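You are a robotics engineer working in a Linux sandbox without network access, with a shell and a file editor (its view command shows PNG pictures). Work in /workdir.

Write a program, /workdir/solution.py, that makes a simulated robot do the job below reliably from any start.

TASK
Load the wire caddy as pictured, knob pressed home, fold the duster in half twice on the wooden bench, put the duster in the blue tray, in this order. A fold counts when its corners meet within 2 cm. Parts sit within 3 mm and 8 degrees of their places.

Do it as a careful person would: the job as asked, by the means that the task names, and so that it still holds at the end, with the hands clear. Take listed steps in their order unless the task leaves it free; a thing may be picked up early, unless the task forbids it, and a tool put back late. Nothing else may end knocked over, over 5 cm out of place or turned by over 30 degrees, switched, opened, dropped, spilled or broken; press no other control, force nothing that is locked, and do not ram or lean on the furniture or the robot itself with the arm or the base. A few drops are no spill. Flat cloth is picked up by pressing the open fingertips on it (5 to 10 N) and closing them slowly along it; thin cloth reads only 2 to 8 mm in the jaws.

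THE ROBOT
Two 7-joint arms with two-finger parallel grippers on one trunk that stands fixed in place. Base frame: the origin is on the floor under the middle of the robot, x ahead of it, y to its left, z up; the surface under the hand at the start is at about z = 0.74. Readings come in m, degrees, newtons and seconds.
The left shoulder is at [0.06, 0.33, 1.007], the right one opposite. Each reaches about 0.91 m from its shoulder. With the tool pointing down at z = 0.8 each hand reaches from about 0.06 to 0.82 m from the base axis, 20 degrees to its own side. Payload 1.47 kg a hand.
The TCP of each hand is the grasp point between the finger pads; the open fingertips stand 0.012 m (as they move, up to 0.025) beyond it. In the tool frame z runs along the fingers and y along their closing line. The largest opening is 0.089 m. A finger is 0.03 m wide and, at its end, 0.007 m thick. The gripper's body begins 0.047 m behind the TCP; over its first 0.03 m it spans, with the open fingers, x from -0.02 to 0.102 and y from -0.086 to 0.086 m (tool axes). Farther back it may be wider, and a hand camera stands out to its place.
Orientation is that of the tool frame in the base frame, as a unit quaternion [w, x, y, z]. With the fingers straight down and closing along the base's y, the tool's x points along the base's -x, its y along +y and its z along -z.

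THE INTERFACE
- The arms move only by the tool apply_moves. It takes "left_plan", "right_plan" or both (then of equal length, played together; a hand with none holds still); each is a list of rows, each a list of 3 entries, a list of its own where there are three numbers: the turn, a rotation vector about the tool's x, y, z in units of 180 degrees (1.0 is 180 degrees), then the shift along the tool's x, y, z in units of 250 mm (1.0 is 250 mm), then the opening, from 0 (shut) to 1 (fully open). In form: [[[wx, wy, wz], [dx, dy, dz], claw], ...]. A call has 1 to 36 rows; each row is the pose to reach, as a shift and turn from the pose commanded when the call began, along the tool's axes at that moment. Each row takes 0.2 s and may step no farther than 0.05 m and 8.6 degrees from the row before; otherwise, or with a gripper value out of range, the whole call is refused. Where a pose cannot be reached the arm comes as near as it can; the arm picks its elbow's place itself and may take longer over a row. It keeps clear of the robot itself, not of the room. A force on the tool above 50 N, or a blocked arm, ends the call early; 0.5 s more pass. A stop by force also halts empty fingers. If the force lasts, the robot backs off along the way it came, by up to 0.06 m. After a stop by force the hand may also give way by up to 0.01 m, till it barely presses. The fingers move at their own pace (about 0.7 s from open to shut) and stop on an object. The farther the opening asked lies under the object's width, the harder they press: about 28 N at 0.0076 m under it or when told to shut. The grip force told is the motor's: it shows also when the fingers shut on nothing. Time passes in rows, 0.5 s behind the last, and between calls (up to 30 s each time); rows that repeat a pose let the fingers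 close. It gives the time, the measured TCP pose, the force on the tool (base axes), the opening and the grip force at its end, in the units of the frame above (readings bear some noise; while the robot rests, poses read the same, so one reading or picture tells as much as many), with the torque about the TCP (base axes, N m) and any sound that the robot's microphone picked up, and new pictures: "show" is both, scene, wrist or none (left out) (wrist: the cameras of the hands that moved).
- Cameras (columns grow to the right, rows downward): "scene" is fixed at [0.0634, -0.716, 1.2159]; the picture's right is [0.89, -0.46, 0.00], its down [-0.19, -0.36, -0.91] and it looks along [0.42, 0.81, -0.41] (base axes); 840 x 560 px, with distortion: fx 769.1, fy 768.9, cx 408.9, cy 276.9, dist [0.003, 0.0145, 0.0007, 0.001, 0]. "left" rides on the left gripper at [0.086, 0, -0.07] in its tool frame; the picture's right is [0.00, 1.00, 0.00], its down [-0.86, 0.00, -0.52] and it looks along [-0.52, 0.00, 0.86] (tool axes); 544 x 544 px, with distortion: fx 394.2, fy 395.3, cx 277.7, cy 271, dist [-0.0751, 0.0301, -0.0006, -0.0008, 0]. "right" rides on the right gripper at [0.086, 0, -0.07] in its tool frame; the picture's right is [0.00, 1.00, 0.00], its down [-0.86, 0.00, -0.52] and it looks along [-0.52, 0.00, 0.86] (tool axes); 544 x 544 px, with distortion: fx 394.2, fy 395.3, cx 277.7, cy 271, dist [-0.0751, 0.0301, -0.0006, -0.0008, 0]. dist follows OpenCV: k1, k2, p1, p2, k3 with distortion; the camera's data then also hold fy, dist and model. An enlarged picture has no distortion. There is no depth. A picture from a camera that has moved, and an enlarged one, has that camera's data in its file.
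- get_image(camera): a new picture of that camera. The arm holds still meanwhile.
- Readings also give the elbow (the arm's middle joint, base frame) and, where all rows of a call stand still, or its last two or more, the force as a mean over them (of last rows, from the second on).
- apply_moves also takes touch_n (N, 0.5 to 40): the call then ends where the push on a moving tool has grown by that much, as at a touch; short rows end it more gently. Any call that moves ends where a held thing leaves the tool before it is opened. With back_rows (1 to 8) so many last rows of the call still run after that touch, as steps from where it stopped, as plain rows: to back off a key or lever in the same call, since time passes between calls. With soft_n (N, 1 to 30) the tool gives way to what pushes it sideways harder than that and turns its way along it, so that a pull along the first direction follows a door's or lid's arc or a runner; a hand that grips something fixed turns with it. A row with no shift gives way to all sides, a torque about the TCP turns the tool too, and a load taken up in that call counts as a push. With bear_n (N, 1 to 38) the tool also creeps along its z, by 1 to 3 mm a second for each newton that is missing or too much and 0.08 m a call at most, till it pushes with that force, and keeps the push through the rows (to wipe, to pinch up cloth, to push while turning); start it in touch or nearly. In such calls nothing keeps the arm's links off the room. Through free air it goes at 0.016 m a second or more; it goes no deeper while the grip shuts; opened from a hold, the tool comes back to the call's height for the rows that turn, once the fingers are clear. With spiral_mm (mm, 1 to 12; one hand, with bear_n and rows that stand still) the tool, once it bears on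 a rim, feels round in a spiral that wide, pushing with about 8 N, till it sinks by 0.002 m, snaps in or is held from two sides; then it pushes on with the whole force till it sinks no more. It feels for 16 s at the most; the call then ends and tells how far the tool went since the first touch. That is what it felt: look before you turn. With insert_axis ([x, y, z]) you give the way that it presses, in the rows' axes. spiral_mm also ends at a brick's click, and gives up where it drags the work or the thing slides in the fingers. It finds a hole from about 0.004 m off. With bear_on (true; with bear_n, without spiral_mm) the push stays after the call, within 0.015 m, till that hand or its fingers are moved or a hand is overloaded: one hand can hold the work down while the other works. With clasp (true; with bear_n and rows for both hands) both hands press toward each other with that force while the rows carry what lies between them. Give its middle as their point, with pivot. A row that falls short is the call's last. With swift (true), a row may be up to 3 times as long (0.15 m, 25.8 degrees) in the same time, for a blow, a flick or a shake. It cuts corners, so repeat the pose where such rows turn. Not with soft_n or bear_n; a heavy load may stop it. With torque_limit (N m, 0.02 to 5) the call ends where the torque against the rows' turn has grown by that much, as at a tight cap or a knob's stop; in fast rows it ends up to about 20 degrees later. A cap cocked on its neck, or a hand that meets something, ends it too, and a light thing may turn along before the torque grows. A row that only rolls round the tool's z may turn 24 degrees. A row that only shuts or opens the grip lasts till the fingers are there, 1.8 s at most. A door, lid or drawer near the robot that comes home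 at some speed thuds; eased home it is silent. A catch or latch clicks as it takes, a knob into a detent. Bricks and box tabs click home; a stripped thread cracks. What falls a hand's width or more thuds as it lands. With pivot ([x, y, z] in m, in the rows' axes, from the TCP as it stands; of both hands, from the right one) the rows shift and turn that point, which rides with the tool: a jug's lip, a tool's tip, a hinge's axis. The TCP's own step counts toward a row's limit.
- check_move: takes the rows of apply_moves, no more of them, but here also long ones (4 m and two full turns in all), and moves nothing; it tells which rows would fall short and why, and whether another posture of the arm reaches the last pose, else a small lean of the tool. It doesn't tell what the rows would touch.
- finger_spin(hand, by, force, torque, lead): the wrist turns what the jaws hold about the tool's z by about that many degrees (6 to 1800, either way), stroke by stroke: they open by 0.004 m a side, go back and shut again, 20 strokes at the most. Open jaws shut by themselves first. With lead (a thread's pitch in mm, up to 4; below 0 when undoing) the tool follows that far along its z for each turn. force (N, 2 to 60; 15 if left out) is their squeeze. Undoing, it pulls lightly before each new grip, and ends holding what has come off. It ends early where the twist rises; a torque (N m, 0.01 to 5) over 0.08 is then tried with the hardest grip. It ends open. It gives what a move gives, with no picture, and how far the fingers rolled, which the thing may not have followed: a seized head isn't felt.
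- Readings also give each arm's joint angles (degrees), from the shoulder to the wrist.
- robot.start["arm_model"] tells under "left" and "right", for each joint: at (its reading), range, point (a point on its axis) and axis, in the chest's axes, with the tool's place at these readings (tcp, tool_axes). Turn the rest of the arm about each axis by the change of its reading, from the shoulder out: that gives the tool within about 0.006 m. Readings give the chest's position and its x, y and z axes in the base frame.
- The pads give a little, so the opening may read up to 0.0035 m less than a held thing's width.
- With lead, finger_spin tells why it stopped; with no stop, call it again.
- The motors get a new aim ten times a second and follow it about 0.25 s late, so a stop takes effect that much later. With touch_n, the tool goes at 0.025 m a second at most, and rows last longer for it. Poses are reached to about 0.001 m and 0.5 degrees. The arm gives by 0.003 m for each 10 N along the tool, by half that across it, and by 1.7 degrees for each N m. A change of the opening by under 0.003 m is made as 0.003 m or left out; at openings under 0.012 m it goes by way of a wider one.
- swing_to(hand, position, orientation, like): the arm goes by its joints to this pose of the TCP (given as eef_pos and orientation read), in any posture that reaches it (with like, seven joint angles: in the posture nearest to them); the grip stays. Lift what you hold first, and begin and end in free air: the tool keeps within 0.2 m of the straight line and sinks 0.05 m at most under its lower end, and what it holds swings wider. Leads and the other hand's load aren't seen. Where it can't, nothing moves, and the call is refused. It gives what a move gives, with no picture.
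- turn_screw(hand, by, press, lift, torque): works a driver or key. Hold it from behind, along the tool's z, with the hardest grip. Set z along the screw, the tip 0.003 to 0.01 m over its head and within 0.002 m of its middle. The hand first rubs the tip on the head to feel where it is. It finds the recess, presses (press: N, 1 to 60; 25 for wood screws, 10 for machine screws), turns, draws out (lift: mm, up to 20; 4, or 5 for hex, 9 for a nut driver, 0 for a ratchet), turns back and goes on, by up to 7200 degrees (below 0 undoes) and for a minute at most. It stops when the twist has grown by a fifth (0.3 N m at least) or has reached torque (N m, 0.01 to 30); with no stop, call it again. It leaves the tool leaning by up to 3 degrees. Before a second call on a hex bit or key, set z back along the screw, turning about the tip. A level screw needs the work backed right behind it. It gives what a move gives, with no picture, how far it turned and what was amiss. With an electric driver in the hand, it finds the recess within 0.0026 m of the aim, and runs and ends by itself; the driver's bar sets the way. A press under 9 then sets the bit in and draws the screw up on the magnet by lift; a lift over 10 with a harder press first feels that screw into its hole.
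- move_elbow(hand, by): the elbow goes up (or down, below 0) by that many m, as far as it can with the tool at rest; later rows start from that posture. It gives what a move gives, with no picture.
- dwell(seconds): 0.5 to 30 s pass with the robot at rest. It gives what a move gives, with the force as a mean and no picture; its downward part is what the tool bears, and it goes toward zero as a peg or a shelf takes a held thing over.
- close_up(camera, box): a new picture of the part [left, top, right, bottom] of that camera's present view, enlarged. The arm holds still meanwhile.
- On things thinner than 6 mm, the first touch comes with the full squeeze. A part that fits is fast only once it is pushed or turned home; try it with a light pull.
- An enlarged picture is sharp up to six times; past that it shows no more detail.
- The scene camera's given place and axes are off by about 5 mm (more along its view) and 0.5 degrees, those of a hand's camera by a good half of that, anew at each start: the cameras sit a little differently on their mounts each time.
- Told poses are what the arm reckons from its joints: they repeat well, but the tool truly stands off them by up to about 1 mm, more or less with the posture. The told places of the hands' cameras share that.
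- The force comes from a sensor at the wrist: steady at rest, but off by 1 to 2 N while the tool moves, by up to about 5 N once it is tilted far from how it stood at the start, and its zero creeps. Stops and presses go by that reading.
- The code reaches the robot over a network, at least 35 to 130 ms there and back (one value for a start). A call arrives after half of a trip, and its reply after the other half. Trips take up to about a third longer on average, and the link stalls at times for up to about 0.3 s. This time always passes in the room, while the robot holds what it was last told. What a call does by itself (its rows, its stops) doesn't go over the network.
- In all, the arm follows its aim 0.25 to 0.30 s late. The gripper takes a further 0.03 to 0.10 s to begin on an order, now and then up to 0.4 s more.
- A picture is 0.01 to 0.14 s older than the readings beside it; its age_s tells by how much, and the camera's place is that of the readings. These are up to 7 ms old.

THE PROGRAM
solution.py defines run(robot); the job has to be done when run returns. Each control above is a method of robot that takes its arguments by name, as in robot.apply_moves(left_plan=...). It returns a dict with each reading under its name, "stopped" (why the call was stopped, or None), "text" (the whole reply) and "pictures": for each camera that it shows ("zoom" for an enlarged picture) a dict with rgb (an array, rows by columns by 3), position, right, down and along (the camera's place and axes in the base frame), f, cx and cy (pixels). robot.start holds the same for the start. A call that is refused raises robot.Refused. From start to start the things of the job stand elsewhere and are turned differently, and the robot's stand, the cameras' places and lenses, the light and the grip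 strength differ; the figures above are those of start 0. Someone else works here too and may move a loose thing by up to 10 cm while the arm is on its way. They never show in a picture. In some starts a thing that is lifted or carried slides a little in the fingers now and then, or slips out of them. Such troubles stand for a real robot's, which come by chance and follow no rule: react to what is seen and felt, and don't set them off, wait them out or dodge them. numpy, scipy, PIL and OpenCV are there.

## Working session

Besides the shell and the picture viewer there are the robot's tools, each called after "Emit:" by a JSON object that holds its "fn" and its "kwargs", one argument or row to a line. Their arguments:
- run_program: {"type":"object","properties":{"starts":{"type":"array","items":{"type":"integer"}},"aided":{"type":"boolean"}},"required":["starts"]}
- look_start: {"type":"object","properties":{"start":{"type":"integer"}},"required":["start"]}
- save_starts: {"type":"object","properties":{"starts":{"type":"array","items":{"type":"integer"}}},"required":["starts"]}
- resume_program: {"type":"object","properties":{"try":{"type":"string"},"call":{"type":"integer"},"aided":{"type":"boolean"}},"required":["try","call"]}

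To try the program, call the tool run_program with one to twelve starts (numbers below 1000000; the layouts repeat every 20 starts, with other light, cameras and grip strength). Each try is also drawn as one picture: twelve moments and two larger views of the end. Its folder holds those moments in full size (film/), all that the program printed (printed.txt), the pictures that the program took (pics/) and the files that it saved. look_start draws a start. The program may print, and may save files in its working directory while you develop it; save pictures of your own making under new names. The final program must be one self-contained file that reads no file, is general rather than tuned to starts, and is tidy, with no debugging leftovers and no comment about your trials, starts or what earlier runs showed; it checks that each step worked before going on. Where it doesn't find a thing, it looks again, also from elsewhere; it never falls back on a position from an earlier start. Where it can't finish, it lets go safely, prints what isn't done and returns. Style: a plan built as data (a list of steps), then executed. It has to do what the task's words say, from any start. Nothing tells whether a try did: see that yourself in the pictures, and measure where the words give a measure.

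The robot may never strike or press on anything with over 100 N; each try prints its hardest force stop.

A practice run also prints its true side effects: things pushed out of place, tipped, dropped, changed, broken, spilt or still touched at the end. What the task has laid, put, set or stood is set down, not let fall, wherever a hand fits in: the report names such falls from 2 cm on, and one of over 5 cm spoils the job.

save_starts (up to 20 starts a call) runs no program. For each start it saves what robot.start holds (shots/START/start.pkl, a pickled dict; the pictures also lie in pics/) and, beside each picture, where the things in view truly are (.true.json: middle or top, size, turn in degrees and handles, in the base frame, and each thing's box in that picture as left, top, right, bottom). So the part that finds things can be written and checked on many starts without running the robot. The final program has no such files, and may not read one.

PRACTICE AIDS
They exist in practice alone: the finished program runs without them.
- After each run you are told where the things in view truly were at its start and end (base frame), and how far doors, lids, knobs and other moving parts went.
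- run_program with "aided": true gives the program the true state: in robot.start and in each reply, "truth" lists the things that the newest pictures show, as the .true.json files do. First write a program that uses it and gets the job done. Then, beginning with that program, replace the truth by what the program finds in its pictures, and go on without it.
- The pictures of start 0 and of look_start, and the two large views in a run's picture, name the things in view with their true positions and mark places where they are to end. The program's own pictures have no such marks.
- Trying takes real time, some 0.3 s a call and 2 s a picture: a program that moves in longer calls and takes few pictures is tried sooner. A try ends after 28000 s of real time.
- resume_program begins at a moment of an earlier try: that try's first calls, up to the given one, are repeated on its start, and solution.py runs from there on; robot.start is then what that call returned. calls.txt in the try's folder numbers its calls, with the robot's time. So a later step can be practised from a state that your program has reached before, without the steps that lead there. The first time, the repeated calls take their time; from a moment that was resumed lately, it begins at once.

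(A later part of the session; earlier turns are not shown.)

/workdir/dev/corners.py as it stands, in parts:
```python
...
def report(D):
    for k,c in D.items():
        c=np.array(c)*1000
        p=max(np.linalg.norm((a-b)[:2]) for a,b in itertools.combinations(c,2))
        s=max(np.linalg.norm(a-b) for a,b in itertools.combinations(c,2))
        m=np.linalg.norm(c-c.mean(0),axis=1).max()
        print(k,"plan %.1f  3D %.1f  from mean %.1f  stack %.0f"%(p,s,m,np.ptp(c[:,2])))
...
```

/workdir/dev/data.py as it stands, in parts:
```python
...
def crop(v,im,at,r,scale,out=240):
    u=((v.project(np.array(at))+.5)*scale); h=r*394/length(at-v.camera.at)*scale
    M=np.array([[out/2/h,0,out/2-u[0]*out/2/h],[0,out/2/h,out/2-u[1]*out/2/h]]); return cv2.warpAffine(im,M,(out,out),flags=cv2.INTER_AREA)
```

Emit:
{"fn": "run_program", "kwargs": {
  "starts": [460,461,462,463,464,465,466,467,468,469,470,471]
}}

```text
start 460: the program ran to its end; ended at 402 s after 223 calls; force stops 0; side effects: none; picture: runs/067_start460/film.png
truly, at the start (base frame, m): wire reel middle [0.408, 0.529, 0.763], turned -90.0 degrees; wire reel middle [0.424, 0.344, 0.763], turned -171.0 degrees; wire reel middle [0.281, 0.517, 0.76], turned -162.0 degrees; wire reel middle [0.398, 0.469, 0.763], turned -6.0 degrees; wire reel middle [0.321, 0.338, 0.763], turned 103.0 degrees; wire reel middle [0.328, 0.445, 0.763], turned -90.0 degrees; top bar middle [0.469, 0.467, 0.758], turned -90.0 degrees; knob middle [0.355, 0.397, 0.759], turned -98.0 degrees; duster middle [0.46, 0.151, 0.758], its own corners [[0.4, 0.165, 0.743], [0.442, 0.083, 0.743], [0.553, 0.069, 0.743], [0.481, 0.3, 0.746]], 44% lying open; wooden bench top [0.645, 0.165, 0.74], turned -90.0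 degrees; blue tray top [0.39, -0.197, 0.744], turned -88.0 degrees; wire caddy board middle [0.44, 0.445, 0.748], turned -90.0 degrees; wire caddy middle [0.545, 0.445, 0.793], turned -90.0 degrees; red plug middle [0.519, 0.626, 0.746], turned -1.0 degrees; red plug middle [0.561, 0.626, 0.746], turned -179.0 degrees; black plug middle [0.594, 0.626, 0.746], turned -1.0 degrees
truly, at the end (base frame, m): wire reel middle [0.546, 0.511, 0.775], turned -90.0 degrees; wire reel middle [0.546, 0.445, 0.775], turned -166.0 degrees; wire reel middle [0.545, 0.38, 0.775], turned -89.0 degrees; wire reel middle [0.545, 0.511, 0.799], turned -7.0 degrees; wire reel middle [0.545, 0.445, 0.799], turned 103.0 degrees; wire reel middle [0.545, 0.379, 0.799], turned -81.0 degrees; top bar middle [0.546, 0.446, 0.818], turned -90.0 degrees; knob middle [0.545, 0.445, 0.834], turned -98.0 degrees; duster middle [0.385, -0.195, 0.756], its own corners [[0.326, -0.252, 0.767], [0.325, -0.258, 0.747], [0.323, -0.26, 0.752], [0.325, -0.265, 0.763]], 25% lying open; wooden bench top [0.645, 0.165, 0.74], turned -90.0 degrees; blue tray top [0.39, -0.197, 0.744], turned -88.0 degrees; wire caddy board middle [0.44, 0.445, 0.748], turned -90.0 degrees; wire caddy middle [0.545, 0.445, 0.793], turned -90.0 degrees; red plug middle [0.519, 0.626, 0.746], turned -1.0 degrees; red plug middle [0.561, 0.626, 0.746], turned -179.0 degrees; blue tray middle [0.39, -0.197, 0.752], turned -88.0 degrees
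The caddy is loaded, and the duster lies folded in the tray.

start 461: the program ran to its end; ended at 458 s after 243 calls; force stops 0; side effects: none; picture: runs/067_start461/film.png
truly, at the start (base frame, m): wire reel middle [0.408, 0.429, 0.763], turned -90.0 degrees; wire reel middle [0.449, 0.491, 0.759], turned -2.0 degrees; wire reel middle [0.279, 0.463, 0.759], turned -16.0 degrees; wire reel middle [0.408, 0.345, 0.763], turned -90.0 degrees; wire reel middle [0.373, 0.247, 0.763], turned 178.0 degrees; wire reel middle [0.299, 0.364, 0.763], turned 95.0 degrees; top bar middle [0.469, 0.367, 0.758], turned -90.0 degrees; knob middle [0.365, 0.489, 0.75], turned 2.0 degrees; duster middle [0.46, 0.051, 0.758], its own corners [[0.4, 0.065, 0.743], [0.442, -0.017, 0.743], [0.553, -0.031, 0.743], [0.481, 0.2, 0.746]], 44% lying open; wooden bench top [0.645, 0.065, 0.74], turned -90.0 degrees; blue tray top [0.398, -0.299, 0.744], turned -88.0 degrees; wire caddy leaflet middle [0.707, 0.031, 0.873], turned -90.0 degrees; red plug middle [0.519, 0.526, 0.746], turned -1.0 degrees; wire caddy board middle [0.44, 0.345, 0.748], turned -90.0 degrees; wire caddy middle [0.545, 0.345, 0.793], turned -90.0 degrees; red plug middle [0.561, 0.526, 0.746], turned -179.0 degrees
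truly, at the end (base frame, m): wire reel middle [0.546, 0.412, 0.775], turned -90.0 degrees; wire reel middle [0.545, 0.346, 0.775], turned -3.0 degrees; wire reel middle [0.546, 0.28, 0.775], turned -137.0 degrees; wire reel middle [0.545, 0.411, 0.799], turned -90.0 degrees; wire reel middle [0.546, 0.345, 0.799], turned 178.0 degrees; wire reel middle [0.546, 0.28, 0.799], turned 95.0 degrees; top bar middle [0.545, 0.346, 0.818], turned -90.0 degrees; knob middle [0.546, 0.346, 0.834], turned -147.0 degrees; duster middle [0.398, -0.293, 0.756], its own corners [[0.336, -0.349, 0.767], [0.338, -0.355, 0.747], [0.334, -0.356, 0.752], [0.335, -0.361, 0.762]], 26% lying open; wooden bench top [0.645, 0.065, 0.74], turned -90.0 degrees; blue tray top [0.398, -0.299, 0.744], turned -88.0 degrees; wire caddy board middle [0.44, 0.345, 0.748], turned -90.0 degrees; blue tray middle [0.398, -0.299, 0.752], turned -88.0 degrees; red plug middle [0.519, 0.526, 0.746], turned -1.0 degrees; wire caddy middle [0.546, 0.346, 0.793], turned -90.0 degrees; red plug middle [0.561, 0.526, 0.746], turned -179.0 degrees
The caddy is loaded, and the duster lies folded in the tray.

start 462: the program ran to its end; ended at 412 s after 219 calls; force stops 0; side effects: none; picture: runs/067_start462/film.png
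truly, at the start (base frame, m): wire reel middle [0.493, 0.552, 0.763], turned 86.0 degrees; wire reel middle [0.492, 0.314, 0.763], turned -177.0 degrees; wire reel middle [0.428, 0.529, 0.763], turned -90.0 degrees; wire reel middle [0.508, 0.445, 0.763], turned -90.0 degrees; wire reel middle [0.383, 0.305, 0.76], turned 54.0 degrees; wire reel middle [0.433, 0.409, 0.763], turned 26.0 degrees; top bar middle [0.569, 0.467, 0.758], turned -90.0 degrees; knob middle [0.564, 0.361, 0.759], turned -54.0 degrees; duster middle [0.56, 0.151, 0.758], its own corners [[0.5, 0.165, 0.743], [0.542, 0.083, 0.743], [0.653, 0.069, 0.743], [0.581, 0.3, 0.746]], 44% lying open; wooden bench top [0.745, 0.165, 0.74], turned -90.0 degrees; wire caddy board middle [0.54, 0.445, 0.748], turned -90.0 degrees; wire caddy middle [0.645, 0.445, 0.793], turned -90.0 degrees; red plug middle [0.619, 0.626, 0.746], turned -1.0 degrees; red plug middle [0.661, 0.626, 0.746], turned -179.0 degrees; black plug middle [0.694, 0.626, 0.746], turned -1.0 degrees; blue tray middle [0.508, -0.215, 0.752], turned -90.0 degrees
truly, at the end (base frame, m): wire reel middle [0.645, 0.512, 0.775], turned 86.0 degrees; wire reel middle [0.646, 0.445, 0.775], turned -172.0 degrees; wire reel middle [0.646, 0.379, 0.775], turned -90.0 degrees; wire reel middle [0.645, 0.511, 0.799], turned -90.0 degrees; wire reel middle [0.645, 0.445, 0.799], turned 97.0 degrees; wire reel middle [0.645, 0.38, 0.799], turned 25.0 degrees; top bar middle [0.645, 0.446, 0.818], turned -90.0 degrees; knob middle [0.645, 0.445, 0.834], turned -54.0 degrees; duster middle [0.509, -0.212, 0.756], its own corners [[0.445, -0.266, 0.767], [0.447, -0.272, 0.747], [0.444, -0.274, 0.753], [0.445, -0.279, 0.762]], 26% lying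 open; wooden bench top [0.745, 0.165, 0.74], turned -90.0 degrees; blue tray top [0.508, -0.215, 0.744], turned -90.0 degrees; wire caddy board middle [0.54, 0.445, 0.748], turned -90.0 degrees; wire caddy middle [0.645, 0.445, 0.793], turned -90.0 degrees; blue tray middle [0.508, -0.215, 0.752], turned -90.0 degrees; red plug middle [0.619, 0.626, 0.746], turned -1.0 degrees
The caddy is loaded, and the duster lies folded in the tray.

start 463: the program ran to its end; ended at 481 s after 260 calls; force stops 0; side effects: none; picture: runs/067_start463/film.png
truly, at the start (base frame, m): wire reel middle [0.463, 0.492, 0.763], turned 175.0 degrees; wire reel middle [0.508, 0.311, 0.763], turned -90.0 degrees; wire reel middle [0.379, 0.516, 0.759], turned 121.0 degrees; wire reel middle [0.508, 0.395, 0.763], turned -90.0 degrees; wire reel middle [0.432, 0.283, 0.763], turned -178.0 degrees; wire reel middle [0.381, 0.372, 0.76], turned 90.0 degrees; top bar middle [0.569, 0.417, 0.758], turned -90.0 degrees; knob middle [0.381, 0.433, 0.75], turned -89.0 degrees; duster middle [0.56, 0.101, 0.758], its own corners [[0.5, 0.115, 0.743], [0.542, 0.033, 0.743], [0.653, 0.019, 0.743], [0.581, 0.25, 0.746]], 44% lying open; wooden bench top [0.745, 0.115, 0.74], turned -90.0 degrees; blue tray top [0.481, -0.267, 0.744], turned -93.0 degrees; wire caddy board middle [0.54, 0.395, 0.748], turned -90.0 degrees; red plug middle [0.619, 0.576, 0.746], turned -1.0 degrees; wire caddy middle [0.645, 0.395, 0.793], turned -90.0 degrees; red plug middle [0.661, 0.576, 0.746], turned -179.0 degrees; red lead middle [0.64, 0.658, 0.743]
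truly, at the end (base frame, m): wire reel middle [0.646, 0.462, 0.775], turned 175.0 degrees; wire reel middle [0.646, 0.396, 0.775], turned -90.0 degrees; wire reel middle [0.646, 0.33, 0.775], turned -161.0 degrees; wire reel middle [0.646, 0.461, 0.799], turned -89.0 degrees; wire reel middle [0.646, 0.396, 0.799], turned -178.0 degrees; wire reel middle [0.646, 0.33, 0.799], turned 172.0 degrees; top bar middle [0.646, 0.396, 0.818], turned -90.0 degrees; knob middle [0.645, 0.396, 0.834], turned -122.0 degrees; duster middle [0.482, -0.265, 0.756], its own corners [[0.412, -0.313, 0.767], [0.416, -0.322, 0.747], [0.411, -0.321, 0.752], [0.411, -0.325, 0.761]], 26% lying open; wooden bench top [0.745, 0.115, 0.74], turned -90.0 degrees; blue tray top [0.481, -0.267, 0.744], turned -93.0 degrees; wire caddy board middle [0.54, 0.395, 0.748], turned -90.0 degrees; blue tray middle [0.481, -0.267, 0.752], turned -93.0 degrees; red plug middle [0.619, 0.576, 0.746], turned -1.0 degrees; wire caddy middle [0.645, 0.396, 0.793], turned -90.0 degrees; red plug middle [0.661, 0.576, 0.746], turned -179.0 degrees
The caddy is loaded, and the duster lies folded in the tray.

start 464: the program ran to its end; ended at 391 s after 208 calls; force stops 0; side effects: none; picture: runs/067_start464/film.png
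truly, at the start (base frame, m): wire reel middle [0.436, 0.418, 0.763], turned -5.0 degrees; wire reel middle [0.477, 0.221, 0.763], turned -101.0 degrees; wire reel middle [0.347, 0.419, 0.763], turned 162.0 degrees; wire reel middle [0.458, 0.345, 0.763], turned -90.0 degrees; wire reel middle [0.354, 0.275, 0.763], turned 32.0 degrees; wire reel middle [0.378, 0.345, 0.763], turned -90.0 degrees; top bar middle [0.528, 0.438, 0.758], turned 96.0 degrees; knob middle [0.37, 0.19, 0.75], turned -174.0 degrees; duster middle [0.51, 0.051, 0.758], its own corners [[0.45, 0.065, 0.743], [0.492, -0.017, 0.743], [0.603, -0.031, 0.743], [0.531, 0.2, 0.746]], 44% lying open; wooden bench top [0.695, 0.065, 0.74], turned -90.0 degrees; blue tray top [0.435, -0.298, 0.744], turned -89.0 degrees; wire caddy board middle [0.49, 0.345, 0.748], turned -90.0 degrees; wire caddy leaflet middle [0.771, 0.066, 0.873], turned -89.0 degrees; blue tray middle [0.435, -0.298, 0.752], turned -89.0 degrees; red plug middle [0.569, 0.526, 0.746], turned -1.0 degrees; wire caddy middle [0.595, 0.345, 0.793], turned -90.0 degrees
truly, at the end (base frame, m): wire reel middle [0.595, 0.412, 0.775], turned -5.0 degrees; wire reel middle [0.595, 0.346, 0.775], turned -100.0 degrees; wire reel middle [0.595, 0.28, 0.775], turned 162.0 degrees; wire reel middle [0.595, 0.412, 0.799], turned -90.0 degrees; wire reel middle [0.596, 0.345, 0.799], turned 32.0 degrees; wire reel middle [0.596, 0.281, 0.799], turned -90.0 degrees; top bar middle [0.596, 0.346, 0.818], turned 90.0 degrees; knob middle [0.595, 0.346, 0.834], turned -75.0 degrees; duster middle [0.434, -0.292, 0.756], its own corners [[0.374, -0.35, 0.765], [0.376, -0.355, 0.748], [0.371, -0.358, 0.754], [0.373, -0.363, 0.76]], 27%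 lying open; wooden bench top [0.695, 0.065, 0.74], turned -90.0 degrees; blue tray top [0.435, -0.298, 0.744], turned -89.0 degrees; wire caddy board middle [0.49, 0.345, 0.748], turned -90.0 degrees; blue tray middle [0.435, -0.298, 0.752], turned -89.0 degrees; red plug middle [0.569, 0.526, 0.746], turned -1.0 degrees; wire caddy middle [0.595, 0.346, 0.793], turned -90.0 degrees; red plug middle [0.611, 0.526, 0.746], turned -179.0 degrees
The caddy is loaded, and the duster lies folded in the tray.

start 465: the program ran to its end; ended at 524 s after 280 calls; force stops 0; side effects: none; picture: runs/067_start465/film.png
truly, at the start (base frame, m): wire reel middle [0.489, 0.395, 0.763], turned -171.0 degrees; wire reel middle [0.508, 0.211, 0.763], turned -90.0 degrees; wire reel middle [0.404, 0.44, 0.76], turned -73.0 degrees; wire reel middle [0.498, 0.294, 0.763], turned 123.0 degrees; wire reel middle [0.415, 0.181, 0.763], turned -24.0 degrees; wire reel middle [0.409, 0.292, 0.763], turned -76.0 degrees; top bar middle [0.569, 0.317, 0.758], turned -90.0 degrees; knob middle [0.534, 0.151, 0.748], turned -110.0 degrees; duster middle [0.56, 0.001, 0.758], its own corners [[0.5, 0.015, 0.743], [0.542, -0.067, 0.743], [0.653, -0.081, 0.743], [0.581, 0.15, 0.746]], 44% lying open; wooden bench top [0.745, 0.015, 0.74], turned -90.0 degrees; blue tray top [0.494, -0.341, 0.744], turned -97.0 degrees; wire caddy leaflet middle [0.821, 0.001, 0.873], turned -91.0 degrees; wire caddy board middle [0.54, 0.295, 0.748], turned -90.0 degrees; blue tray middle [0.494, -0.341, 0.752], turned -97.0 degrees; wire caddy middle [0.645, 0.295, 0.793], turned -90.0 degrees
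truly, at the end (base frame, m): wire reel middle [0.646, 0.361, 0.775], turned -172.0 degrees; wire reel middle [0.646, 0.295, 0.775], turned -89.0 degrees; wire reel middle [0.646, 0.23, 0.775], turned -74.0 degrees; wire reel middle [0.646, 0.361, 0.799], turned 123.0 degrees; wire reel middle [0.645, 0.296, 0.799], turned -24.0 degrees; wire reel middle [0.645, 0.23, 0.799], turned -95.0 degrees; top bar middle [0.646, 0.296, 0.818], turned -90.0 degrees; knob middle [0.646, 0.296, 0.834], turned 29.0 degrees; duster middle [0.492, -0.338, 0.756], its own corners [[0.424, -0.384, 0.766], [0.422, -0.39, 0.747], [0.418, -0.394, 0.752], [0.421, -0.397, 0.76]], 27% lying open; wooden bench top [0.745, 0.015, 0.74], turned -90.0 degrees; blue tray top [0.494, -0.341, 0.744], turned -97.0 degrees; blue tray middle [0.494, -0.341, 0.752], turned -97.0 degrees; wire caddy board middle [0.54, 0.295, 0.748], turned -90.0 degrees; red plug middle [0.619, 0.476, 0.746], turned -1.0 degrees; red lead middle [0.64, 0.558, 0.743]; red plug middle [0.661, 0.476, 0.746], turned -179.0 degrees
The caddy is loaded, and the duster lies folded in the tray.

start 466: the program ran to its end; ended at 423 s after 210 calls; force stops 0; side effects: none; picture: runs/067_start466/film.png
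truly, at the start (base frame, m): wire reel middle [0.408, 0.529, 0.763], turned -90.0 degrees; wire reel middle [0.432, 0.345, 0.763], turned -145.0 degrees; wire reel middle [0.343, 0.588, 0.76], turned -42.0 degrees; wire reel middle [0.408, 0.445, 0.763], turned -90.0 degrees; wire reel middle [0.299, 0.357, 0.763], turned 57.0 degrees; wire reel middle [0.317, 0.469, 0.763], turned -100.0 degrees; top bar middle [0.469, 0.467, 0.758], turned -90.0 degrees; knob middle [0.522, 0.316, 0.759], turned 46.0 degrees; duster middle [0.46, 0.151, 0.758], its own corners [[0.4, 0.165, 0.743], [0.442, 0.083, 0.743], [0.553, 0.069, 0.743], [0.481, 0.3, 0.746]], 44% lying open; wooden bench top [0.645, 0.165, 0.74], turned -90.0 degrees; blue tray top [0.383, -0.193, 0.744], turned -92.0 degrees; wire caddy board middle [0.44, 0.445, 0.748], turned -90.0 degrees; wire caddy middle [0.545, 0.445, 0.793], turned -90.0 degrees; blue tray middle [0.383, -0.193, 0.752], turned -92.0 degrees; wire caddy leaflet middle [0.716, 0.169, 0.873], turned -93.0 degrees; red plug middle [0.519, 0.626, 0.746], turned -1.0 degrees
truly, at the end (base frame, m): wire reel middle [0.546, 0.512, 0.775], turned -89.0 degrees; wire reel middle [0.546, 0.446, 0.775], turned -145.0 degrees; wire reel middle [0.546, 0.38, 0.775], turned -44.0 degrees; wire reel middle [0.546, 0.511, 0.799], turned -90.0 degrees; wire reel middle [0.546, 0.446, 0.799], turned 57.0 degrees; wire reel middle [0.546, 0.38, 0.799], turned -100.0 degrees; top bar middle [0.545, 0.446, 0.818], turned -90.0 degrees; knob middle [0.546, 0.446, 0.834], turned -164.0 degrees; duster middle [0.384, -0.189, 0.757], its own corners [[0.319, -0.242, 0.767], [0.321, -0.248, 0.748], [0.315, -0.244, 0.752], [0.32, -0.257, 0.763]],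 26% lying open; wooden bench top [0.645, 0.165, 0.74], turned -90.0 degrees; blue tray top [0.383, -0.193, 0.744], turned -92.0 degrees; wire caddy board middle [0.44, 0.445, 0.748], turned -90.0 degrees; wire caddy middle [0.546, 0.446, 0.793], turned -90.0 degrees; red plug middle [0.519, 0.626, 0.746], turned -1.0 degrees; red plug middle [0.561, 0.626, 0.746], turned -179.0 degrees; blue tray middle [0.383, -0.193, 0.752], turned -92.0 degrees
The caddy is loaded, and the duster lies folded in the tray.

start 467: the program ran to its end; ended at 436 s after 222 calls; force stops 0; side effects: none; picture: runs/067_start467/film.png
truly, at the start (base frame, m): wire reel middle [0.558, 0.529, 0.763], turned -90.0 degrees; wire reel middle [0.646, 0.299, 0.759], turned 176.0 degrees; wire reel middle [0.429, 0.582, 0.759], turned -40.0 degrees; wire reel middle [0.558, 0.445, 0.763], turned -90.0 degrees; wire reel middle [0.468, 0.299, 0.759], turned 143.0 degrees; wire reel middle [0.449, 0.454, 0.763], turned 35.0 degrees; top bar middle [0.619, 0.467, 0.758], turned -90.0 degrees; knob middle [0.529, 0.287, 0.75], turned 170.0 degrees; duster middle [0.61, 0.151, 0.758], its own corners [[0.55, 0.165, 0.743], [0.592, 0.083, 0.743], [0.704, 0.068, 0.743], [0.627, 0.282, 0.762]], 44% lying open; wooden bench top [0.795, 0.165, 0.74], turned -90.0 degrees; blue tray top [0.544, -0.212, 0.744], turned -94.0 degrees; wire caddy board middle [0.59, 0.445, 0.748], turned -90.0 degrees; wire caddy middle [0.695, 0.445, 0.793], turned -90.0 degrees; red plug middle [0.669, 0.626, 0.746], turned -1.0 degrees; red plug middle [0.711, 0.626, 0.746], turned -179.0 degrees
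truly, at the end (base frame, m): wire reel middle [0.695, 0.513, 0.775], turned -90.0 degrees; wire reel middle [0.696, 0.446, 0.775], turned -169.0 degrees; wire reel middle [0.695, 0.38, 0.775], turned -83.0 degrees; wire reel middle [0.695, 0.512, 0.799], turned -90.0 degrees; wire reel middle [0.695, 0.445, 0.799], turned 141.0 degrees; wire reel middle [0.695, 0.38, 0.799], turned 35.0 degrees; top bar middle [0.695, 0.446, 0.818], turned -90.0 degrees; knob middle [0.695, 0.446, 0.834], turned 36.0 degrees; duster middle [0.542, -0.21, 0.756], its own corners [[0.472, -0.259, 0.768], [0.476, -0.268, 0.747], [0.475, -0.268, 0.753], [0.474, -0.272, 0.763]], 27% lying open; wooden bench top [0.795, 0.165, 0.74], turned -90.0 degrees; blue tray top [0.544, -0.212, 0.744], turned -94.0 degrees; wire caddy board middle [0.59, 0.445, 0.748], turned -90.0 degrees; blue tray middle [0.544, -0.212, 0.752], turned -94.0 degrees; wire caddy middle [0.695, 0.446, 0.793], turned -90.0 degrees
The caddy is loaded, and the duster lies folded in the tray.

start 468: the program ran to its end; ended at 439 s after 233 calls; force stops 0; side effects: none; picture: runs/067_start468/film.png
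truly, at the start (base frame, m): wire reel middle [0.434, 0.523, 0.763], turned 167.0 degrees; wire reel middle [0.458, 0.361, 0.763], turned -90.0 degrees; wire reel middle [0.361, 0.521, 0.763], turned -57.0 degrees; wire reel middle [0.417, 0.437, 0.763], turned 59.0 degrees; wire reel middle [0.351, 0.323, 0.763], turned -3.0 degrees; wire reel middle [0.346, 0.447, 0.763], turned 24.0 degrees; top bar middle [0.519, 0.467, 0.758], turned -90.0 degrees; knob middle [0.499, 0.3, 0.75], turned 0.0 degrees; duster middle [0.51, 0.151, 0.758], its own corners [[0.45, 0.165, 0.743], [0.492, 0.083, 0.743], [0.603, 0.069, 0.743], [0.531, 0.3, 0.746]], 44% lying open; wooden bench top [0.695, 0.165, 0.74], turned -90.0 degrees; blue tray top [0.442, -0.215, 0.744], turned -101.0 degrees; wire caddy leaflet middle [0.756, 0.179, 0.873], turned -89.0 degrees; wire caddy board middle [0.49, 0.445, 0.748], turned -90.0 degrees; blue tray middle [0.442, -0.215, 0.752], turned -101.0 degrees; wire caddy middle [0.595, 0.445, 0.793], turned -90.0 degrees; red plug middle [0.569, 0.626, 0.746], turned -1.0 degrees
truly, at the end (base frame, m): wire reel middle [0.596, 0.512, 0.775], turned 166.0 degrees; wire reel middle [0.596, 0.445, 0.775], turned -90.0 degrees; wire reel middle [0.596, 0.38, 0.775], turned -57.0 degrees; wire reel middle [0.596, 0.511, 0.799], turned 58.0 degrees; wire reel middle [0.596, 0.445, 0.799], turned -3.0 degrees; wire reel middle [0.596, 0.38, 0.799], turned 17.0 degrees; top bar middle [0.595, 0.446, 0.818], turned -90.0 degrees; knob middle [0.596, 0.446, 0.834], turned 105.0 degrees; duster middle [0.443, -0.207, 0.756], its own corners [[0.371, -0.249, 0.765], [0.367, -0.251, 0.747], [0.368, -0.258, 0.752], [0.367, -0.26, 0.76]], 27% lying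 open; wooden bench top [0.695, 0.165, 0.74], turned -90.0 degrees; blue tray top [0.442, -0.215, 0.744], turned -101.0 degrees; wire caddy board middle [0.49, 0.445, 0.748], turned -90.0 degrees; wire caddy middle [0.596, 0.446, 0.793], turned -90.0 degrees; blue tray middle [0.442, -0.215, 0.752], turned -101.0 degrees; red plug middle [0.569, 0.626, 0.746], turned -1.0 degrees; red plug middle [0.611, 0.626, 0.746], turned -179.0 degrees
The caddy is loaded, and the duster lies folded in the tray.

start 469: the program ran to its end; ended at 442 s after 231 calls; force stops 0; side effects: none; picture: runs/067_start469/film.png
truly, at the start (base frame, m): wire reel middle [0.437, 0.402, 0.763], turned -177.0 degrees; wire reel middle [0.458, 0.211, 0.763], turned -90.0 degrees; wire reel middle [0.366, 0.177, 0.763], turned 5.0 degrees; wire reel middle [0.458, 0.295, 0.763], turned -90.0 degrees; wire reel middle [0.523, 0.179, 0.763], turned 102.0 degrees; wire reel middle [0.33, 0.297, 0.76], turned 25.0 degrees; top bar middle [0.519, 0.317, 0.758], turned -90.0 degrees; knob middle [0.505, 0.422, 0.759], turned 176.0 degrees; duster middle [0.51, 0.001, 0.758], its own corners [[0.45, 0.015, 0.743], [0.492, -0.067, 0.743], [0.603, -0.081, 0.743], [0.531, 0.15, 0.746]], 44% lying open; wooden bench top [0.695, 0.015, 0.74], turned -90.0 degrees; blue tray top [0.436, -0.348, 0.744], turned -90.0 degrees; wire caddy board middle [0.49, 0.295, 0.748], turned -90.0 degrees; wire caddy middle [0.595, 0.295, 0.793], turned -90.0 degrees; blue tray middle [0.436, -0.348, 0.752], turned -90.0 degrees; red plug middle [0.569, 0.476, 0.746], turned -1.0 degrees
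truly, at the end (base frame, m): wire reel middle [0.595, 0.362, 0.775], turned -177.0 degrees; wire reel middle [0.596, 0.295, 0.775], turned -90.0 degrees; wire reel middle [0.595, 0.229, 0.775], turned 13.0 degrees; wire reel middle [0.595, 0.361, 0.799], turned -90.0 degrees; wire reel middle [0.595, 0.295, 0.799], turned 87.0 degrees; wire reel middle [0.596, 0.23, 0.799], turned 106.0 degrees; top bar middle [0.596, 0.295, 0.818], turned -90.0 degrees; knob middle [0.596, 0.295, 0.834], turned 176.0 degrees; duster middle [0.439, -0.343, 0.756], its own corners [[0.373, -0.395, 0.765], [0.379, -0.405, 0.747], [0.374, -0.406, 0.752], [0.373, -0.409, 0.759]], 26% lying open; wooden bench top [0.695, 0.015, 0.74], turned -90.0 degrees; blue tray top [0.436, -0.348, 0.744], turned -90.0 degrees; blue tray middle [0.436, -0.348, 0.752], turned -90.0 degrees; wire caddy board middle [0.49, 0.295, 0.748], turned -90.0 degrees; red plug middle [0.569, 0.476, 0.746], turned -1.0 degrees; red lead middle [0.59, 0.558, 0.743]; red plug middle [0.611, 0.476, 0.746], turned -179.0 degrees
The caddy is loaded, and the duster lies folded in the tray.

start 470: the program ran to its end; ended at 470 s after 237 calls; force stops 0; side effects: none; picture: runs/067_start470/film.png
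truly, at the start (base frame, m): wire reel middle [0.359, 0.479, 0.763], turned 134.0 degrees; wire reel middle [0.41, 0.25, 0.76], turned -88.0 degrees; wire reel middle [0.279, 0.477, 0.759], turned 161.0 degrees; wire reel middle [0.408, 0.395, 0.763], turned -90.0 degrees; wire reel middle [0.341, 0.263, 0.763], turned -77.0 degrees; wire reel middle [0.293, 0.404, 0.763], turned -11.0 degrees; top bar middle [0.469, 0.417, 0.758], turned -90.0 degrees; knob middle [0.407, 0.343, 0.759], turned -69.0 degrees; duster middle [0.457, 0.132, 0.758], its own corners [[0.397, 0.146, 0.743], [0.443, 0.068, 0.743], [0.548, 0.046, 0.746], [0.481, 0.271, 0.769]], 46% lying open; wooden bench top [0.645, 0.115, 0.74], turned -90.0 degrees; blue tray top [0.382, -0.254, 0.744], turned -88.0 degrees; wire caddy leaflet middle [0.714, 0.115, 0.873], turned -91.0 degrees; wire caddy board middle [0.44, 0.395, 0.748], turned -90.0 degrees; red plug middle [0.519, 0.576, 0.746], turned -1.0 degrees; blue tray middle [0.382, -0.254, 0.752], turned -88.0 degrees; red plug middle [0.561, 0.576, 0.746], turned -179.0 degrees
truly, at the end (base frame, m): wire reel middle [0.546, 0.462, 0.775], turned 78.0 degrees; wire reel middle [0.546, 0.396, 0.775], turned -118.0 degrees; wire reel middle [0.546, 0.33, 0.775], turned 33.0 degrees; wire reel middle [0.546, 0.461, 0.799], turned -89.0 degrees; wire reel middle [0.546, 0.396, 0.799], turned -77.0 degrees; wire reel middle [0.546, 0.33, 0.799], turned -12.0 degrees; top bar middle [0.546, 0.396, 0.818], turned -90.0 degrees; knob middle [0.546, 0.396, 0.834], turned -73.0 degrees; duster middle [0.379, -0.248, 0.756], its own corners [[0.316, -0.302, 0.765], [0.315, -0.308, 0.747], [0.315, -0.31, 0.752], [0.316, -0.315, 0.759]],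 26% lying open; wooden bench top [0.645, 0.115, 0.74], turned -90.0 degrees; blue tray top [0.382, -0.254, 0.744], turned -88.0 degrees; wire caddy board middle [0.44, 0.395, 0.748], turned -90.0 degrees; wire caddy middle [0.546, 0.396, 0.793], turned -90.0 degrees; blue tray middle [0.382, -0.254, 0.752], turned -88.0 degrees; black plug middle [0.594, 0.576, 0.746], turned -1.0 degrees; red lead middle [0.54, 0.658, 0.743]
The caddy is loaded, and the duster lies folded in the tray.

start 471: the program ran to its end; ended at 459 s after 242 calls; force stops 0; side effects: none; picture: runs/067_start471/film.png
truly, at the start (base frame, m): wire reel middle [0.508, 0.379, 0.763], turned -90.0 degrees; wire reel middle [0.508, 0.211, 0.763], turned -90.0 degrees; wire reel middle [0.428, 0.379, 0.763], turned -90.0 degrees; wire reel middle [0.508, 0.295, 0.763], turned -90.0 degrees; wire reel middle [0.415, 0.199, 0.763], turned -2.0 degrees; wire reel middle [0.382, 0.307, 0.76], turned -170.0 degrees; top bar middle [0.578, 0.361, 0.758], turned 99.0 degrees; knob middle [0.452, 0.265, 0.759], turned -135.0 degrees; duster middle [0.56, 0.001, 0.758], its own corners [[0.5, 0.015, 0.743], [0.542, -0.067, 0.743], [0.654, -0.081, 0.743], [0.581, 0.15, 0.746]], 44% lying open; wooden bench top [0.745, 0.015, 0.74], turned -90.0 degrees; blue tray top [0.484, -0.348, 0.744], turned -94.0 degrees; wire caddy board middle [0.54, 0.295, 0.748], turned -90.0 degrees; wire caddy middle [0.645, 0.295, 0.793], turned -90.0 degrees; blue tray middle [0.484, -0.348, 0.752], turned -94.0 degrees; red plug middle [0.619, 0.476, 0.746], turned -1.0 degrees; red plug middle [0.661, 0.476, 0.746], turned -179.0 degrees
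truly, at the end (base frame, m): wire reel middle [0.646, 0.362, 0.775], turned -90.0 degrees; wire reel middle [0.646, 0.296, 0.775], turned -126.0 degrees; wire reel middle [0.645, 0.23, 0.775], turned -90.0 degrees; wire reel middle [0.646, 0.362, 0.799], turned -90.0 degrees; wire reel middle [0.646, 0.296, 0.799], turned -2.0 degrees; wire reel middle [0.646, 0.23, 0.799], turned -90.0 degrees; top bar middle [0.646, 0.296, 0.818], turned 90.0 degrees; knob middle [0.646, 0.296, 0.834], turned -136.0 degrees; duster middle [0.484, -0.345, 0.756], its own corners [[0.419, -0.396, 0.766], [0.418, -0.402, 0.747], [0.415, -0.401, 0.752], [0.415, -0.409, 0.761]], 27% lying open; wooden bench top [0.745, 0.015, 0.74], turned -90.0 degrees; blue tray top [0.484, -0.348, 0.744], turned -94.0 degrees; blue tray middle [0.484, -0.348, 0.752], turned -94.0 degrees; wire caddy board middle [0.54, 0.295, 0.748], turned -90.0 degrees; red plug middle [0.619, 0.476, 0.746], turned -1.0 degrees; red lead middle [0.64, 0.558, 0.743]; red plug middle [0.661, 0.476, 0.746], turned -179.0 degrees
The caddy is loaded, and the duster lies folded in the tray.
```

```bash
cd /workdir/dev; cat > z5.py <<'E'
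from corners import report
report({460:[[0.326,-0.252,0.767],[0.325,-0.258,0.747],[0.323,-0.26,0.752],[0.325,-0.265,0.763]],
461:[[0.336,-0.349,0.767],[0.338,-0.355,0.747],[0.334,-0.356,0.752],[0.335,-0.361,0.762]],
462:[[0.445,-0.266,0.767],[0.447,-0.272,0.747],[0.444,-0.274,0.753],[0.445,-0.279,0.762]],
463:[[0.412,-0.313,0.767],[0.416,-0.322,0.747],[0.411,-0.321,0.752],[0.411,-0.325,0.761]],
464:[[0.374,-0.35,0.765],[0.376,-0.355,0.748],[0.371,-0.358,0.754],[0.373,-0.363,0.76]],
465:[[0.424,-0.384,0.766],[0.422,-0.39,0.747],[0.418,-0.394,0.752],[0.421,-0.397,0.76]],
466:[[0.319,-0.242,0.767],[0.321,-0.248,0.748],[0.315,-0.244,0.752],[0.32,-0.257,0.763]],
467:[[0.472,-0.259,0.768],[0.476,-0.268,0.747],[0.475,-0.268,0.753],[0.474,-0.272,0.763]],
468:[[0.371,-0.249,0.765],[0.367,-0.251,0.747],[0.368,-0.258,0.752],[0.367,-0.26,0.76]],
469:[[0.373,-0.395,0.765],[0.379,-0.405,0.747],[0.374,-0.406,0.752],[0.373,-0.409,0.759]],
470:[[0.316,-0.302,0.765],[0.315,-0.308,0.747],[0.315,-0.31,0.752],[0.316,-0.315,0.759]],
471:[[0.419,-0.396,0.766],[0.418,-0.402,0.747],[0.415,-0.401,0.752],[0.415,-0.409,0.761]]})
E
python3 z5.py; python3 - <<'E'
import glob
from PIL import Image, ImageDraw
rs=sorted(glob.glob('/workdir/runs/067_*'))
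im=Image.new('RGB',(1800,1600))
for i,r in enumerate(rs):
    f=Image.open(r+'/film.png').convert('RGB')
    x=f.crop((20,600,620,1000)); ImageDraw.Draw(x).text((4,4),r[-3:],fill=(255,255,255))
    im.paste(x,(i%3*600,i//3*400))
im.save('/tmp/ends.png')
E
```

```text
460 plan 13.0  3D 20.9  from mean 11.9  stack 20
461 plan 12.0  3D 21.0  from mean 11.8  stack 20
462 plan 13.0  3D 21.0  from mean 11.9  stack 20
463 plan 12.0  3D 22.3  from mean 12.6  stack 20
464 plan 13.0  3D 17.8  from mean 10.5  stack 17
465 plan 13.3  3D 20.0  from mean 12.5  stack 19
466 plan 15.0  3D 20.0  from mean 11.1  stack 19
467 plan 13.2  3D 23.2  from mean 13.0  stack 21
468 plan 11.7  3D 18.5  from mean 10.9  stack 18
469 plan 14.0  3D 21.4  from mean 12.9  stack 18
470 plan 13.0  3D 19.0  from mean 11.5  stack 18
471 plan 13.6  3D 19.9  from mean 11.5  stack 19
```

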